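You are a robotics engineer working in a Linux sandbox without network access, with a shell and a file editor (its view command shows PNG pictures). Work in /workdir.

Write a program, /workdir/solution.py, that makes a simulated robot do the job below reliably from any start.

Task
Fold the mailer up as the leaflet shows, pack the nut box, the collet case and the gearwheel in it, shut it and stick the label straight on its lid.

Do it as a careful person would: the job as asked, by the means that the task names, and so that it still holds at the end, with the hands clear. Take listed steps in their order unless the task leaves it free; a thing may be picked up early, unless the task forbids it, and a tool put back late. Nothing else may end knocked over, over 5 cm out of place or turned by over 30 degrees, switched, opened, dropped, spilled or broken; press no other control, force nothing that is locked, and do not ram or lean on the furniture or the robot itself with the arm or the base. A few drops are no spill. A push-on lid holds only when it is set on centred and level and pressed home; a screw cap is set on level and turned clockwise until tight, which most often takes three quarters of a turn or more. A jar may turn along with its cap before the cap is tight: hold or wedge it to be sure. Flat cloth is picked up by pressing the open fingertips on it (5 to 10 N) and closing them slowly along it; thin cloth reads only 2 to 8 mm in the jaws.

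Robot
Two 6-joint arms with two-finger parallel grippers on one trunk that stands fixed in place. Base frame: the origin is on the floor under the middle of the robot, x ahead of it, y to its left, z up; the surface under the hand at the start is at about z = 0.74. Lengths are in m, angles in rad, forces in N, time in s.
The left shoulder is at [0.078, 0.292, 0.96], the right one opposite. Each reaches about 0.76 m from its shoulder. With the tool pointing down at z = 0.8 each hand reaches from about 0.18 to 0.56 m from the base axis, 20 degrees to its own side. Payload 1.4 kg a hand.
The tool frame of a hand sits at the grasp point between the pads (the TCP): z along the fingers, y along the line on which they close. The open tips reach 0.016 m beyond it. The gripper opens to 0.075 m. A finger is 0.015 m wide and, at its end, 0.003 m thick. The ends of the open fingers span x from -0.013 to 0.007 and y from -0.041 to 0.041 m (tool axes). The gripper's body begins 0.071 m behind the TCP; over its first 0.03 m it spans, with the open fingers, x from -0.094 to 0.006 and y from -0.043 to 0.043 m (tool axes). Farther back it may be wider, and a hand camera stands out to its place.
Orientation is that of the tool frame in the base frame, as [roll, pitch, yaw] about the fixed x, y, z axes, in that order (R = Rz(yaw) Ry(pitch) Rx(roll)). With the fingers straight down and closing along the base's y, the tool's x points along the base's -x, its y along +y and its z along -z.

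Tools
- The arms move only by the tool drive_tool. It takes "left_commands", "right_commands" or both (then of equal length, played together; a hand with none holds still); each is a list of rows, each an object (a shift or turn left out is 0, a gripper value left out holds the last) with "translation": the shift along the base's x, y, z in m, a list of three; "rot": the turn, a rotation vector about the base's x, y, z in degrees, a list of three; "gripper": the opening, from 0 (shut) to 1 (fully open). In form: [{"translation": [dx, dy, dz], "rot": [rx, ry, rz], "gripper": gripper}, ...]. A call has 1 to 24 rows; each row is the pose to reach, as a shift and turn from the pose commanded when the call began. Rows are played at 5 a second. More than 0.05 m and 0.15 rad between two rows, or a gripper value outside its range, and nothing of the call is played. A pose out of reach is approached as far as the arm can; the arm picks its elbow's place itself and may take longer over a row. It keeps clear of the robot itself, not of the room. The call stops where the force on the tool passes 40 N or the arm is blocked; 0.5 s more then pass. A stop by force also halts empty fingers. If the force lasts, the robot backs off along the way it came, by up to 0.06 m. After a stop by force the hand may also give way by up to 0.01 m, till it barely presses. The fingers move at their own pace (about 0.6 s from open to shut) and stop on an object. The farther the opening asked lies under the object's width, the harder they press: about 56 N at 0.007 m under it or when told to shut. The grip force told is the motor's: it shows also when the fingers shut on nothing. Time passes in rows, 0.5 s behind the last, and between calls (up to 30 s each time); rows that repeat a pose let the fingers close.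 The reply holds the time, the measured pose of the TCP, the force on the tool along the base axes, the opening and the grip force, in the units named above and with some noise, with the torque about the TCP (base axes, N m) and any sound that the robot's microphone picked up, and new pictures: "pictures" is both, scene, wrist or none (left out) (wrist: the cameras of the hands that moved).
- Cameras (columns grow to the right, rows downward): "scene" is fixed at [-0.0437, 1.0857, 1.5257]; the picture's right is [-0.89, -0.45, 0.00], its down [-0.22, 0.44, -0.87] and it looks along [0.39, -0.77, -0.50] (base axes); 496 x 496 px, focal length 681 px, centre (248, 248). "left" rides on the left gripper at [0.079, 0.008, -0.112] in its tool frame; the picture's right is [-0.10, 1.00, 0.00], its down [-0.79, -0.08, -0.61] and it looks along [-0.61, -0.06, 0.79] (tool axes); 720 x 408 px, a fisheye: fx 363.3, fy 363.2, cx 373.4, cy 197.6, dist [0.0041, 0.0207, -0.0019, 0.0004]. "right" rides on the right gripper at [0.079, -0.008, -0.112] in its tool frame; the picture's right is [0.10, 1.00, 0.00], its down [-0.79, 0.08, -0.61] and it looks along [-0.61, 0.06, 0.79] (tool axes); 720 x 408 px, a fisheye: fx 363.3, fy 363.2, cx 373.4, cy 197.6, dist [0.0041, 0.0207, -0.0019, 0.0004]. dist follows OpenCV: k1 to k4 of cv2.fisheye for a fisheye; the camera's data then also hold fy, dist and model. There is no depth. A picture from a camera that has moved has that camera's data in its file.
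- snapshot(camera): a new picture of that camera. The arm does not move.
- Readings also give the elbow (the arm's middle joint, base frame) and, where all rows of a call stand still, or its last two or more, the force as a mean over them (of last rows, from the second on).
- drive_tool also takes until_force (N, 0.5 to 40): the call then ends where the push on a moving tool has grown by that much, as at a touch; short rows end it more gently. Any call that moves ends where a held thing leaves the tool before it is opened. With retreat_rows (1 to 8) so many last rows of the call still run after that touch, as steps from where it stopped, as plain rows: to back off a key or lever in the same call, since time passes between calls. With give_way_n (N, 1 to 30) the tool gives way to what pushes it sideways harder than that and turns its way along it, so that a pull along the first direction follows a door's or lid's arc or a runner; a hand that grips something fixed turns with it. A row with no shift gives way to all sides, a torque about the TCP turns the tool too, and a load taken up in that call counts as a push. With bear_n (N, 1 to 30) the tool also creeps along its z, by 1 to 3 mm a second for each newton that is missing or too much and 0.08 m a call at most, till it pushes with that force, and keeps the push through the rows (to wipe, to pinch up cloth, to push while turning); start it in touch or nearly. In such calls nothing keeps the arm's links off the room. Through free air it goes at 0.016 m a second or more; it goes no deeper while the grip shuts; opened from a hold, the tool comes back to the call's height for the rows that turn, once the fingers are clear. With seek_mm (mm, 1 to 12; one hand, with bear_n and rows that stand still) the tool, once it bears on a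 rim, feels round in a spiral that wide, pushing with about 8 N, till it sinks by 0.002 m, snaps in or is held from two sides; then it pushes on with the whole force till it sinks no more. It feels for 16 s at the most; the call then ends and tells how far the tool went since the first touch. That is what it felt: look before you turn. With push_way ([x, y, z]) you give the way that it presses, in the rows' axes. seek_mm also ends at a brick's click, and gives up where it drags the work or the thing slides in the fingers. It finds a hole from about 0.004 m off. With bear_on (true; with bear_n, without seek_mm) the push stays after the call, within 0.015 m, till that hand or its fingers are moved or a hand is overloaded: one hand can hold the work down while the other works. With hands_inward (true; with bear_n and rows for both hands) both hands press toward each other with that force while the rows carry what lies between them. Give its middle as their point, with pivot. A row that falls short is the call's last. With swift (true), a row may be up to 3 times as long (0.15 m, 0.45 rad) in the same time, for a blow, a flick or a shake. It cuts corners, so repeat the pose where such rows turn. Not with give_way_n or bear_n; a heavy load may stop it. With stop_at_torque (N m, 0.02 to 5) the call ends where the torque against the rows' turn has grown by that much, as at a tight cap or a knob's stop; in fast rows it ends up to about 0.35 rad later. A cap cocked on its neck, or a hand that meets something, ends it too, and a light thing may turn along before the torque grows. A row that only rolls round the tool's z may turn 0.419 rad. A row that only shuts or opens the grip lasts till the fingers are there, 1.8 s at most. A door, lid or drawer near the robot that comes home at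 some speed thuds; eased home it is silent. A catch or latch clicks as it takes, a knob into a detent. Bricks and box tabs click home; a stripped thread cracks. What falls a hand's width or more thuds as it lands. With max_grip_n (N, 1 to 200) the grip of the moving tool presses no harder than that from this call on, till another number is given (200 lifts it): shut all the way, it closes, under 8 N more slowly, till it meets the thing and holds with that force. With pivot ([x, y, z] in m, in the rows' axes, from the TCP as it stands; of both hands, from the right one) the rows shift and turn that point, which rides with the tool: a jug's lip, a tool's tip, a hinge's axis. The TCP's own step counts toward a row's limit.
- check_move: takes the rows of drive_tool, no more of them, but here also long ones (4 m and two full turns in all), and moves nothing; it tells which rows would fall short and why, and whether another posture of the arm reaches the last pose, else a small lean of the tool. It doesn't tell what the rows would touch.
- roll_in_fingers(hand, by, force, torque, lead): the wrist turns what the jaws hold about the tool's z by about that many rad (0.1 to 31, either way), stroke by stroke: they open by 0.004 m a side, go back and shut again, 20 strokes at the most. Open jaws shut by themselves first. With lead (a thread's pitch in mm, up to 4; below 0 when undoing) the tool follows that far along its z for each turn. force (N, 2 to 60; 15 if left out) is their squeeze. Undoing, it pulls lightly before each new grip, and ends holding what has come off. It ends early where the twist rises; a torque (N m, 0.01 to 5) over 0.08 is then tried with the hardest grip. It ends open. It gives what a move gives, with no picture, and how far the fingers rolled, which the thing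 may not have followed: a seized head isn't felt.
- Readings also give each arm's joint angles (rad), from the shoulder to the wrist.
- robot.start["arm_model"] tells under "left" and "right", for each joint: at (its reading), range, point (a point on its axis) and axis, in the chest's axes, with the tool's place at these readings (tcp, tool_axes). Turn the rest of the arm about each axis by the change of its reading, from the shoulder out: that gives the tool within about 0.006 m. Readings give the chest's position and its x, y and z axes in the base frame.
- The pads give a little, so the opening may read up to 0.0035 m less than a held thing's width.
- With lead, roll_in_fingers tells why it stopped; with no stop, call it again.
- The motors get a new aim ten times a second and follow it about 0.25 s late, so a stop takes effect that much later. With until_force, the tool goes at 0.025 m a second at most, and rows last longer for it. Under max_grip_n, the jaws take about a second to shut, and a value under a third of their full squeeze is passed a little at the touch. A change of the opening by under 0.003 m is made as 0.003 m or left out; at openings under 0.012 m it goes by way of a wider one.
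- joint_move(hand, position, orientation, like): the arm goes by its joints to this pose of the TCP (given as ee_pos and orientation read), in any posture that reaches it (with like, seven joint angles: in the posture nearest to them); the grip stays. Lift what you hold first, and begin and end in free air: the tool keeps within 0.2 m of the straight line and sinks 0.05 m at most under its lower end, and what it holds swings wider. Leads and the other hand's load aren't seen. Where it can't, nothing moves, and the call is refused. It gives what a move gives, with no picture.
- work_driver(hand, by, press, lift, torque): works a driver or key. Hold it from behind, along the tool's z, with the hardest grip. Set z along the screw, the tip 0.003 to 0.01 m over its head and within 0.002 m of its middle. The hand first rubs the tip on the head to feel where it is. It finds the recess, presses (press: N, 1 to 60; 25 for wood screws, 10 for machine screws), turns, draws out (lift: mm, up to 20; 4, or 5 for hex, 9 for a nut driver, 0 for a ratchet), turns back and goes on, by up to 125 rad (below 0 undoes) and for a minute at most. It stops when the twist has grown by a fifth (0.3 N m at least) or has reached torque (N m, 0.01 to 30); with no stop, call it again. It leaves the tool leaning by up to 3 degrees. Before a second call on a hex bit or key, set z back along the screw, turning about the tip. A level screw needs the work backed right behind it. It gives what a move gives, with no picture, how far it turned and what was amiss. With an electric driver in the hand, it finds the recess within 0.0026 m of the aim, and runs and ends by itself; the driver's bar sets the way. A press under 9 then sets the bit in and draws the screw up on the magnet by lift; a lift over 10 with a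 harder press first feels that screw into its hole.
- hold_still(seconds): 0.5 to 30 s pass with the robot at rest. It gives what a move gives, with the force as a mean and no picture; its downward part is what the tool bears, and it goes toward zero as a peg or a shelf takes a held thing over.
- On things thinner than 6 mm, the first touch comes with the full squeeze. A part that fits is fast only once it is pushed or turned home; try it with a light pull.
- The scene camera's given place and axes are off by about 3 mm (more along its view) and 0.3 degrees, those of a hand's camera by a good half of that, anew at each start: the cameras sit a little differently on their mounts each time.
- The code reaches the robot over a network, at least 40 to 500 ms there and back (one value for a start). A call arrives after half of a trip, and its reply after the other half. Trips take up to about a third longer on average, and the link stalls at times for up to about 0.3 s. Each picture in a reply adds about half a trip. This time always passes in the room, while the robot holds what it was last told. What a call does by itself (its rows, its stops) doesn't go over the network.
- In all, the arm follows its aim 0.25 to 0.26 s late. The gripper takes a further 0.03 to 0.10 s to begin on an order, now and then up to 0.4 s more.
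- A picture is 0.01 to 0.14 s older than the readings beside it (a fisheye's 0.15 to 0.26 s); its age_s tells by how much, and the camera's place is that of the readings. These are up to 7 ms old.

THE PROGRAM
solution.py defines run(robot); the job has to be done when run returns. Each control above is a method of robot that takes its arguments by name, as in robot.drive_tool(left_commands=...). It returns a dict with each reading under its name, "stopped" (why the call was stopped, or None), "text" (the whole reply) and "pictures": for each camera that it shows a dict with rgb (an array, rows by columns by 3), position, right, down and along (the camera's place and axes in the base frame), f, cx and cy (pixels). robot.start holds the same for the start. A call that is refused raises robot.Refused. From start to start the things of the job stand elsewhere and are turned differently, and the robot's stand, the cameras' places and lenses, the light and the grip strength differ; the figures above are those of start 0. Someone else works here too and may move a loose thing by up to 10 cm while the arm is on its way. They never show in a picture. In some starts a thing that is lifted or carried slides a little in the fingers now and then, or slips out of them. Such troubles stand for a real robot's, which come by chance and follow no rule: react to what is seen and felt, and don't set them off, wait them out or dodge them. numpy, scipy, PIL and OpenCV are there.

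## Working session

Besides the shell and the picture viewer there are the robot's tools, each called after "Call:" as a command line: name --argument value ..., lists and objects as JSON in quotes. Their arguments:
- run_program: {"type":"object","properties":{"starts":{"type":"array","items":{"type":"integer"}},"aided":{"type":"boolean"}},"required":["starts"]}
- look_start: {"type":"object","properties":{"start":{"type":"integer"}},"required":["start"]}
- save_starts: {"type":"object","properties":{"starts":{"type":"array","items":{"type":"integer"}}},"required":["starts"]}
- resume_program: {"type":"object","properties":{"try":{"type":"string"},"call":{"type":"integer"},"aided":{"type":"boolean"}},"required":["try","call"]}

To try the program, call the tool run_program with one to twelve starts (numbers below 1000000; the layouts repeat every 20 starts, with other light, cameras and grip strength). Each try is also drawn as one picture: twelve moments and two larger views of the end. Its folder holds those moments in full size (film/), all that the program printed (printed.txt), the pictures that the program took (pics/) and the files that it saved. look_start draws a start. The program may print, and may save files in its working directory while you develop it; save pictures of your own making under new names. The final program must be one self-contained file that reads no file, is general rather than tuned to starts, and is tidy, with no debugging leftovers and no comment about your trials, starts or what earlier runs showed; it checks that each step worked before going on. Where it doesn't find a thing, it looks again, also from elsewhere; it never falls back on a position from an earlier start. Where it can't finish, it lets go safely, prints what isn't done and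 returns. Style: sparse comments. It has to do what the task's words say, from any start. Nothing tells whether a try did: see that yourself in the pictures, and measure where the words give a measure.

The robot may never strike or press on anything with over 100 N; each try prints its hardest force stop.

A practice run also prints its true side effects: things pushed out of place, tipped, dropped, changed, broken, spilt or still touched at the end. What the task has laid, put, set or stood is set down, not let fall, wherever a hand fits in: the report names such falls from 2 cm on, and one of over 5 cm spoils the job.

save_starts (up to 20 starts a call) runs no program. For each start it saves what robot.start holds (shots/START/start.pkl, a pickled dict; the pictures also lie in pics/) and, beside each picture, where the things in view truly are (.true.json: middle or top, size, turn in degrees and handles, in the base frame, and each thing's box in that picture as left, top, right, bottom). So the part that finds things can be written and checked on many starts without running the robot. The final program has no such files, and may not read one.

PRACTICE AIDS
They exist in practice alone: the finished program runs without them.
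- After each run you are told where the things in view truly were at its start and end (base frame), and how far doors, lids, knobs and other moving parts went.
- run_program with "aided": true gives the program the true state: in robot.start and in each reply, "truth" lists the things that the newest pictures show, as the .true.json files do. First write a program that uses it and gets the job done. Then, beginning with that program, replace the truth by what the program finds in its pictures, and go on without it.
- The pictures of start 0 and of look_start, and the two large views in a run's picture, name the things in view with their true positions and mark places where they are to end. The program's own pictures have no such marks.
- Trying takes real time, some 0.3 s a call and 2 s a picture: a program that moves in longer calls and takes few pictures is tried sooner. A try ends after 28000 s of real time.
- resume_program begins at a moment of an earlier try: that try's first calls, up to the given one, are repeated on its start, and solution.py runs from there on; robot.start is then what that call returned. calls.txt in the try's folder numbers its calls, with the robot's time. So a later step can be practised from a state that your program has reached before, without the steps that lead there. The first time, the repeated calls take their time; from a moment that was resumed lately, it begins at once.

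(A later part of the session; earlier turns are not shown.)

Call:
resume_program --try "132_start203" --call 707 --aided true

```text
start 203: the program ran to its end; ended at 1941 s after 74 calls; force stops 0; side effects: spares box flap is still touched; picture: runs/134_start203/film.png
truly, at the start (base frame, m): mailer middle [0.411, -0.057, 0.741], turned -88.0 degrees; nut box middle [0.427, 0.218, 0.748], turned 173.0 degrees; mailer inside top [0.415, -0.056, 0.743], turned -88.0 degrees; collet case middle [0.338, 0.32, 0.748], turned -30.0 degrees; gearwheel middle [0.333, 0.399, 0.748], turned -42.0 degrees; label middle [0.51, -0.28, 0.806], turned -90.0 degrees; red gear guard middle [0.29, -0.584, 0.765], turned -90.0 degrees; mailer left inner wall middle [0.405, 0.13, 0.741], turned to -0.0 degrees (shut 90.0, open 0.0); motor module middle [0.19, -0.581, 0.766], turned -90.0 degrees; mailer left wall top middle [0.406, 0.095, 0.741], turned to -0.0 degrees (shut 90.0, open 0.0); mailer left front ear middle [0.325, 0.044, 0.741], turned to -0.0 degrees (shut 90.0, open 0.0); leaflet middle [0.585, 0.304, 0.873], turned -89.0 degrees; mailer left outer wall middle [0.407, 0.059, 0.741], turned to -0.0 degrees (shut 90.0, open 0.0); spindle gear middle [0.4, -0.643, 0.767], turned 0.0 degrees; mailer right inner wall middle [0.416, -0.243, 0.741], turned to -0.0 degrees (shut 90.0, open 0.0); headstock middle [0.22, -0.675, 0.776], turned -90.0 degrees
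truly, at the end (base frame, m): mailer middle [0.454, -0.083, 0.741], turned -71.0 degrees; nut box middle [0.439, -0.059, 0.751], turned -159.0 degrees; mailer inside top [0.457, -0.082, 0.743], turned -71.0 degrees; collet case middle [0.456, -0.111, 0.751], turned 14.0 degrees; gearwheel middle [0.443, -0.06, 0.768], turned 39.0 degrees; label middle [0.51, -0.28, 0.806], turned -90.0 degrees; mailer tuck flap middle [0.422, -0.094, 0.87], turned to 85.1 degrees (shut 90.0, open 0.0); mailer front wall middle [0.405, -0.1, 0.774], turned to 89.7 degrees (shut 90.0, open 0.0); mailer left lid wing middle [0.433, -0.016, 0.831], turned to 93.9 degrees (shut 90.0, open 0.0); mailer lid middle [0.474, -0.076, 0.846], turned to 38.0 degrees (shut 90.0, open 0.0); mailer left wall top middle [0.427, -0.007, 0.807], turned to 88.9 degrees (shut 90.0, open 0.0); mailer right lid wing middle [0.48, -0.15, 0.831], turned to 90.5 degrees (shut 90.0, open 0.0); mailer left inner wall middle [0.428, -0.011, 0.775], turned to 90.4 degrees (shut 90.0, open 0.0); mailer left outer wall middle [0.426, -0.004, 0.774], turned to 89.6 degrees (shut 90.0, open 0.0); mailer right wall top middle [0.48, -0.159, 0.807], turned to 88.9 degrees (shut 90.0, open 0.0); mailer right inner wall middle [0.479, -0.155, 0.775], turned to 90.4 degrees (shut 90.0, open 0.0)
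truly, parts that move: mailer left inner wall turns from 90 (shut) to 0 (open) degrees: -0 at the start, -0 to 90.4 on the way, 90.4 at the end; mailer left wall top turns from 90 (shut) to 0 (open) degrees: -0 at the start, -0 to 89.3 on the way, 88.9 at the end; mailer left front ear turns from 90 (shut) to 0 (open) degrees: -0 at the start, -0 to -0 on the way, -0 at the end; mailer left outer wall turns from 90 (shut) to 0 (open) degrees: -0 at the start, -0 to 89.6 on the way, 89.6 at the end; mailer right inner wall turns from 90 (shut) to 0 (open) degrees: -0 at the start, -0 to 90.4 on the way, 90.4 at the end; mailer left lid wing turns from 90 (shut) to 0 (open) degrees: 94.1 at the start, 93.9 to 94.1 on the way, 93.9 at the end; mailer tuck flap turns from 90 (shut) to 0 (open) degrees: 67 at the start, 57.8 to 105 on the way, 85.1 at the end; mailer lid turns from 90 (shut) to 0 (open) degrees: 43.8 at the start, 36.5 to 83.5 on the way, 38 at the end
from 132_start203 707
last t1941 troubles 0
```

```bash
cd /workdir/sol; export OMP_NUM_THREADS=1 OPENBLAS_NUM_THREADS=1; python3 rp.py 134_203 a; python3 rp.py 134_203 c 707 735 | grep "tuck\|press_lid\|snap" | grep -v travel | sed 's/f(0,0,0)//g; s/ o0//g; s/shut_lid:1924.//'| cut -c1-170 | head -12; python3 rv.py 134_203:711 134_203:715 134_203:716 134_203:718 133_203:779 133_203:781
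```

```text
== 134_start203 last t1941
16@707 flap89^105 lid37^83 Lw94 Lt89 Rw91 Li90 Lo90 front90 back91 Rt89 Ri90 Ro90 | 16@731 flap88^102 lid40^84 | 16@756 flap85^101 lid38^80
710 1754 tuck:1950  l(-14,18,157) lag(1,1,-1) z157.3  M(2,-15,-1,0) flap67 lid44 Lw94 
711 1756 tuck:1953  l(-17,18,139) lag(-1,0,-1) z139.7 f(-0,-0,-0) M(2,-15,-1,0) flap67 lid45 Lw94 
714 1768 tuck:1957  r(-71,-24,130) lag(2,1,-0) z130.2  M(2,-15,-1,0) flap67 lid45 Lw94 
715 1773 tuck:1962  l(-17,18,139) lag(-0,1,-0) z138.7 f(-0,0,-0) r(-38,-24,90) lag(-6,3,-4) z94.2 f(3,0,-1) M(15,-15,1,0) flap105 lid52 Lw94 
716 1777 tuck:1962  l(-38,18,110) lag(-14,3,-19) z129.8 f(-1,0,-2) r(-48,-24,71) lag(-12,-0,-12) z82.8 f(2,0,-0) M(15,-15,2,0) flap103 lid56 Lw94 
717 1779 tuck:1964  r(-88,-74,91) lag(-1,-0,1) z89.8  M(15,-15,2,0) flap72 lid74 Lw94 
718 1781 tuck:1965  l(-45,18,91) lag(-0,-1,0) z90.2 f(0,0,-3) M(15,-15,2,0) flap64 lid83 Lw94 
719 1782 tuck:1966  l(-45,18,106) lag(-3,1,-2) z107.7  M(15,-15,2,0) flap64 lid74 Lw94 
720 1783 tuck:1967  l(-35,0,120) lag(1,0,-1) z120.9  M(15,-15,2,0) flap64 lid51 Lw94 
721 1784 shut_lid:1926.press_lid:1971  l(-35,0,100) lag(3,-0,-3) z103.6   
722 1787 shut_lid:1926.press_lid:1972  l(-35,0,72) lag(13,-7,10) z62.3 f(0,0,-3)  
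723 1788 shut_lid:1926.press_lid:1975  l(-35,0,72) lag(27,-29,35) z37.4 f(0,0,-10)  
133_start203 n779r 0.80 (-4,20,2) lid 86/39 flap90 front90 Lw94 lid39 Lt89 Rw90 Li90 Lo90 Rt89 Ri90 back90
133_start203 n781r 0.82 (-2,17,2) lid 86/39 back 72/90 flap90 front90 Lw94 lid39 Lt89 Rw90 Li90 Lo90 Rt89 Ri90 back90
```

View /workdir/v/a.png

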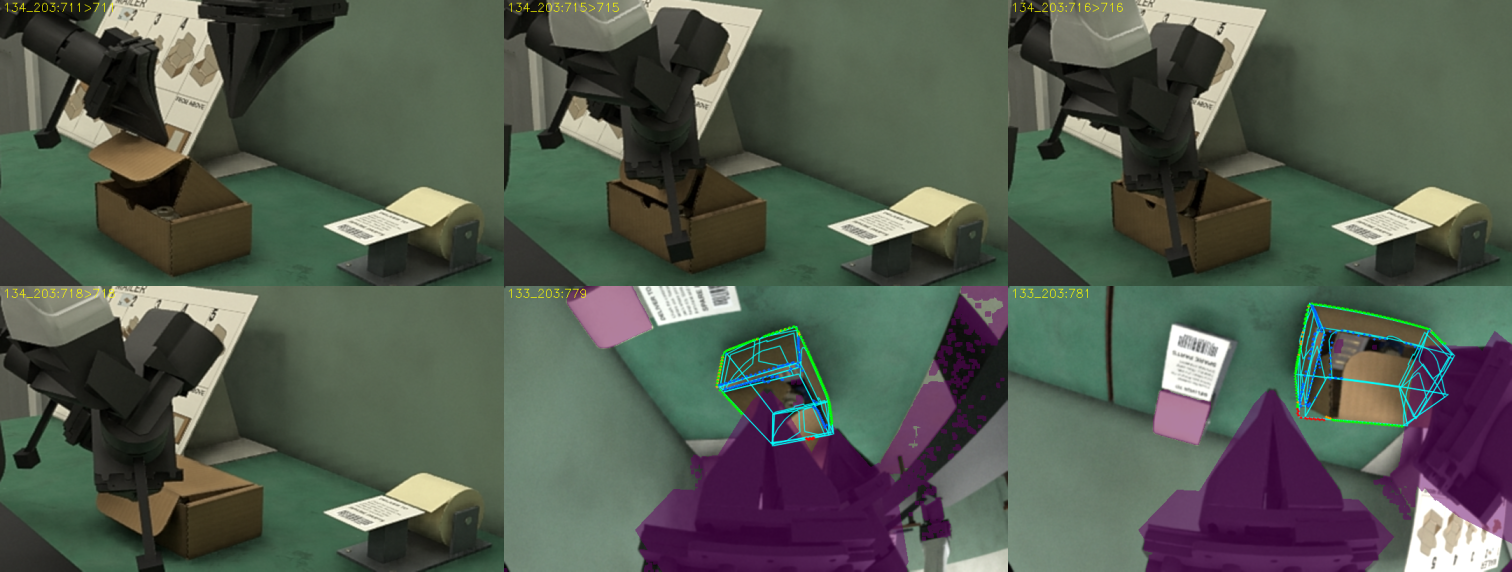

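```bash
cd /workdir/sol; export OMP_NUM_THREADS=1 OPENBLAS_NUM_THREADS=1; python3 rp.py 134_203 c 731 781 | grep "tuck\|press_lid:1972" | grep -v travel | sed 's/f(0,0,0)//g; s/ o0//g; s/shut_lid:1924.//; s/Lw94//'| cut -c1-170; python3 rv.py 134_203:736 134_203:740 134_203:741 134_203:742
```

```text
735 1823 tuck:1950  l(-4,18,165) lag(1,1,-2) z166.7  M(2,-16,-2,0) flap58 lid36  
736 1826 tuck:1953  l(-17,18,139) lag(2,-2,2) z136.9 f(-0,-0,-1) M(2,-16,-2,0) flap58 lid50  
739 1836 tuck:1957  r(-64,-24,112) lag(2,-0,-1) z113.1  M(2,-16,-2,0) flap72 lid51  
740 1840 tuck:1962  l(-17,18,139) lag(3,-3,5) z134.1 f(-0,-0,-1) r(-36,-24,91) lag(-0,1,0) z91.1 f(2,0,-0) M(14,-15,1,0) flap102 lid56  
741 1844 tuck:1962  l(-38,18,110) lag(-15,2,-19) z129.6 f(-1,0,-2) r(-47,-24,72) lag(-7,-2,-11) z83.5 f(1,0,-0) M(14,-15,1,0) flap101 lid57  
742 1845 tuck:1964  r(-87,-74,92) lag(-1,-1,0) z92.0  M(14,-15,1,0) flap72 lid72  
743 1847 tuck:1965  l(-45,18,91) lag(1,-1,0) z90.5 f(0,0,-3) M(14,-15,1,0) flap64 lid84  
744 1848 tuck:1966  l(-45,18,106) lag(-1,0,-1) z107.0  M(14,-15,1,0) flap64 lid74  
745 1850 tuck:1967  l(-35,0,120) lag(-1,1,-2) z121.0  M(14,-15,1,0) flap64 lid51  
747 1853 shut_lid:1926.press_lid:1972  l(-35,0,72) lag(9,-2,6) z66.4 f(0,0,-3)  
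760 1890 tuck:1950  l(-8,18,161) lag(1,-1,-1) z162.6  M(2,-17,-2,0) flap58 lid38  
761 1892 tuck:1953  l(-17,18,139) lag(1,-1,-0) z138.7 f(-0,0,-1) M(2,-17,-2,0) flap58 lid49  
764 1902 tuck:1957  r(-64,-24,111) lag(-0,-1,-2) z113.5  M(3,-17,-2,0) flap72 lid51  
765 1905 tuck:1962  l(-17,18,139) lag(2,-2,1) z137.5 f(-0,0,-1) r(-36,-24,91) lag(-2,1,-2) z93.5 f(2,-0,-0) M(16,-13,0,0) flap101 lid55  
766 1909 tuck:1962  l(-38,18,110) lag(4,-2,5) z105.8 f(-1,0,-2) r(-47,-24,72) lag(-5,0,-5) z76.9 f(1,0,-0) M(17,-13,0,0) flap80 lid75  
767 1910 tuck:1964  r(-87,-74,92) lag(2,-1,2) z90.6  M(17,-13,0,0) flap72 lid75  
768 1912 tuck:1965  l(-45,18,91) lag(7,-7,13) z78.0 f(0,0,-3) M(17,-13,0,0) flap74 lid80  
769 1914 tuck:1966  l(-45,18,106) lag(4,-1,3) z102.4  M(17,-13,1,0) flap76 lid66  
770 1915 tuck:1967  l(-35,0,120) lag(-0,0,-2) z121.7  M(17,-13,1,0) flap72 lid48  
772 1919 shut_lid:1926.press_lid:1972  l(-35,0,72) lag(8,-2,7) z65.2 f(0,0,-3)  
```

View /workdir/v/a.png

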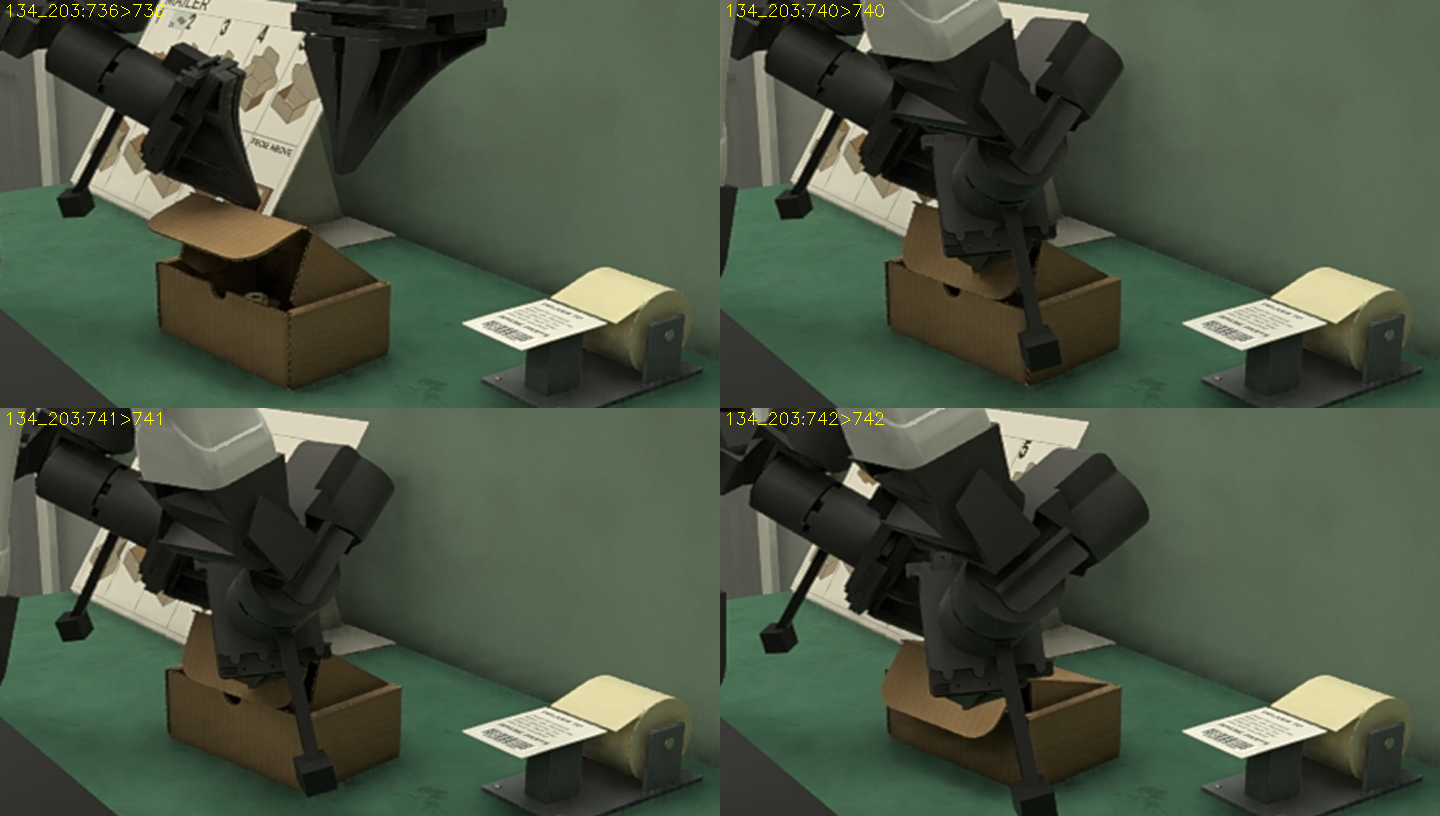

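```bash
cd /workdir/sol; wc -l p1.py p2.py p3.py p4.py; cat mk; sed -n '/def tuck/,/def press_lid/p' p4.py
```

```text
   438 p1.py
   454 p2.py
   314 p3.py
   858 p4.py
  2064 total
#!/usr/bin/env python3
# mk [final] | mk KEY=VALUE ... [cp=RUN:N]
import sys,pickle,base64,glob,py_compile
src=''.join(open(f'/workdir/sol/p{i}.py').read() for i in(1,2,3,4)); O=dict(TMAX='4000',LAST='99',FIX='12',SCENE='1',FILM='()',CP='None'); extra=''
if sys.argv[1:]!=['final']:
    for a in sys.argv[1:]:
        k,v=a.split('=',1)
        if k=='cp':
            C=[]
            for w in v.split(','):
                r,n=w.split(':'); r=r if 'start' in r else r.replace('_','_start'); L=pickle.load(open(glob.glob(f'/workdir/runs/{r}/log.pkl')[0],'rb')); e=[e for e in L['acts']+([dict(cp=L['last'],n=L['calls'][-1]['n'],t=L['calls'][-1]['t'],step=L['acts'][-1]['step'],what='end')] if 'last' in L else []) if e['n']<=int(n)][-1]
                C.append(dict(start=L['start'],cp=e['cp'],n=e['n'],step=e['step'],t=e['t'],run=r)); print('resume',r,'at call',e['n'],e['what'])
            O['CP']='pickle.loads(__import__("zlib").decompress(__import__("base64").b64decode(%r)))'%base64.b64encode(__import__('zlib').compress(pickle.dumps(C)))
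        elif k=='x': extra=open(v).read()
        else: O[k]=v
    src+=open('/workdir/sol/wrap.py').read()+''.join(f'{k}={v}\n' for k,v in O.items())+extra
open('/workdir/solution.py','w').write(src); py_compile.compile('/workdir/solution.py',doraise=True)
    def tuck(self, arm, guide):
        """One hand draws the lid down by its ridge while the other guides the flap behind the front wall."""
        start, flap = self.folds['lid'], min(self.folds['flap'], 95)

        def ridge(lid, up=0):
            yaw = np.interp(lid, [10, 40], [35, 56])
            point = apply(unfold(pose(), {'back': 89, 'lid': lid})['lid'], [217, 18, 0]) + up * UP
            return self.place(arm, point, leaning(1, yaw, yaw, np.interp(lid, [0, 30, 50, 70], [66, 64, 62, 60])), [4, 0, -6])

        def nose(lid, angle, gap=0):
            R = leaning(-1, 62, 62, np.interp(lid + angle, [125, 165], [54, 60]))
            return self.touch(guide, 'flap', np.interp(lid, [50, 64], [261.5, 249.5]), -24, R, {'lid': lid, 'flap': angle}, gap)

        def firm(lid):
            """A lid that has been creased before is slack near its rest."""
            return np.clip((lid - start) / 22, np.clip(1 - start / 12, 0.2, 1), 1)

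        self.expect(lid=(50, 25), flap=(80, 15))
        self.travel(arm, ridge(start, 35), hold=0, max_grip_n=20)
        self.go(arm, ridge(start, 15), hold=1)
        angles = [start] + [a for a in (3, 6, 10, 15, 20, 25, 30, 35, 40, 46) if a > start]
        pulls = [firm(a) * (3.1 - a / 55) * np.array([-sin(18), 0, -cos(18)]) for a in angles]
        self.go(arm, [ridge(a) for a in angles], pulls, step=4, hold=1)
        self.folds['lid'] = 46
        G = nose(46, flap, 10)[0]
        self.travel(guide, self.shifted(G, -30, -50, 20), hold=0, max_grip_n=20)
        self.go(guide, G, hold=1)
        for stations in ([(46, a) for a in np.linspace(flap, 119, 6)], [(50, 118), (54, 116), (58, 114), (62, 112), (66, 111)]):
            poses, ways = zip(*(nose(*station) for station in stations))
            pushes = [(0.7 + (angle - flap) / 27) * way for (_, angle), way in zip(stations, ways)]
            pulls = [firm(lid) * np.array([-1.1, 0, -1.8]) for lid, _ in stations]
            self.body.move({arm: self.plan(arm, [ridge(lid) for lid, _ in stations], pulls),
                            guide: self.plan(guide, list(poses), pushes)}, step=3, hold=2)
        self.go(guide, self.shifted(guide.goal, -40, -50, 20), [ZERO])
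        self.go(arm, [ridge(72), ridge(78)], -3 * UP, step=4, hold=1)
        self.go(arm, ridge(78, 15), [ZERO], hold=1)
        self.go(arm, self.tip_at(arm, -35, 0, 115, -28, 30))

    def press_lid(self, arm, x, y, force, seconds, yaw, stay=False):
```

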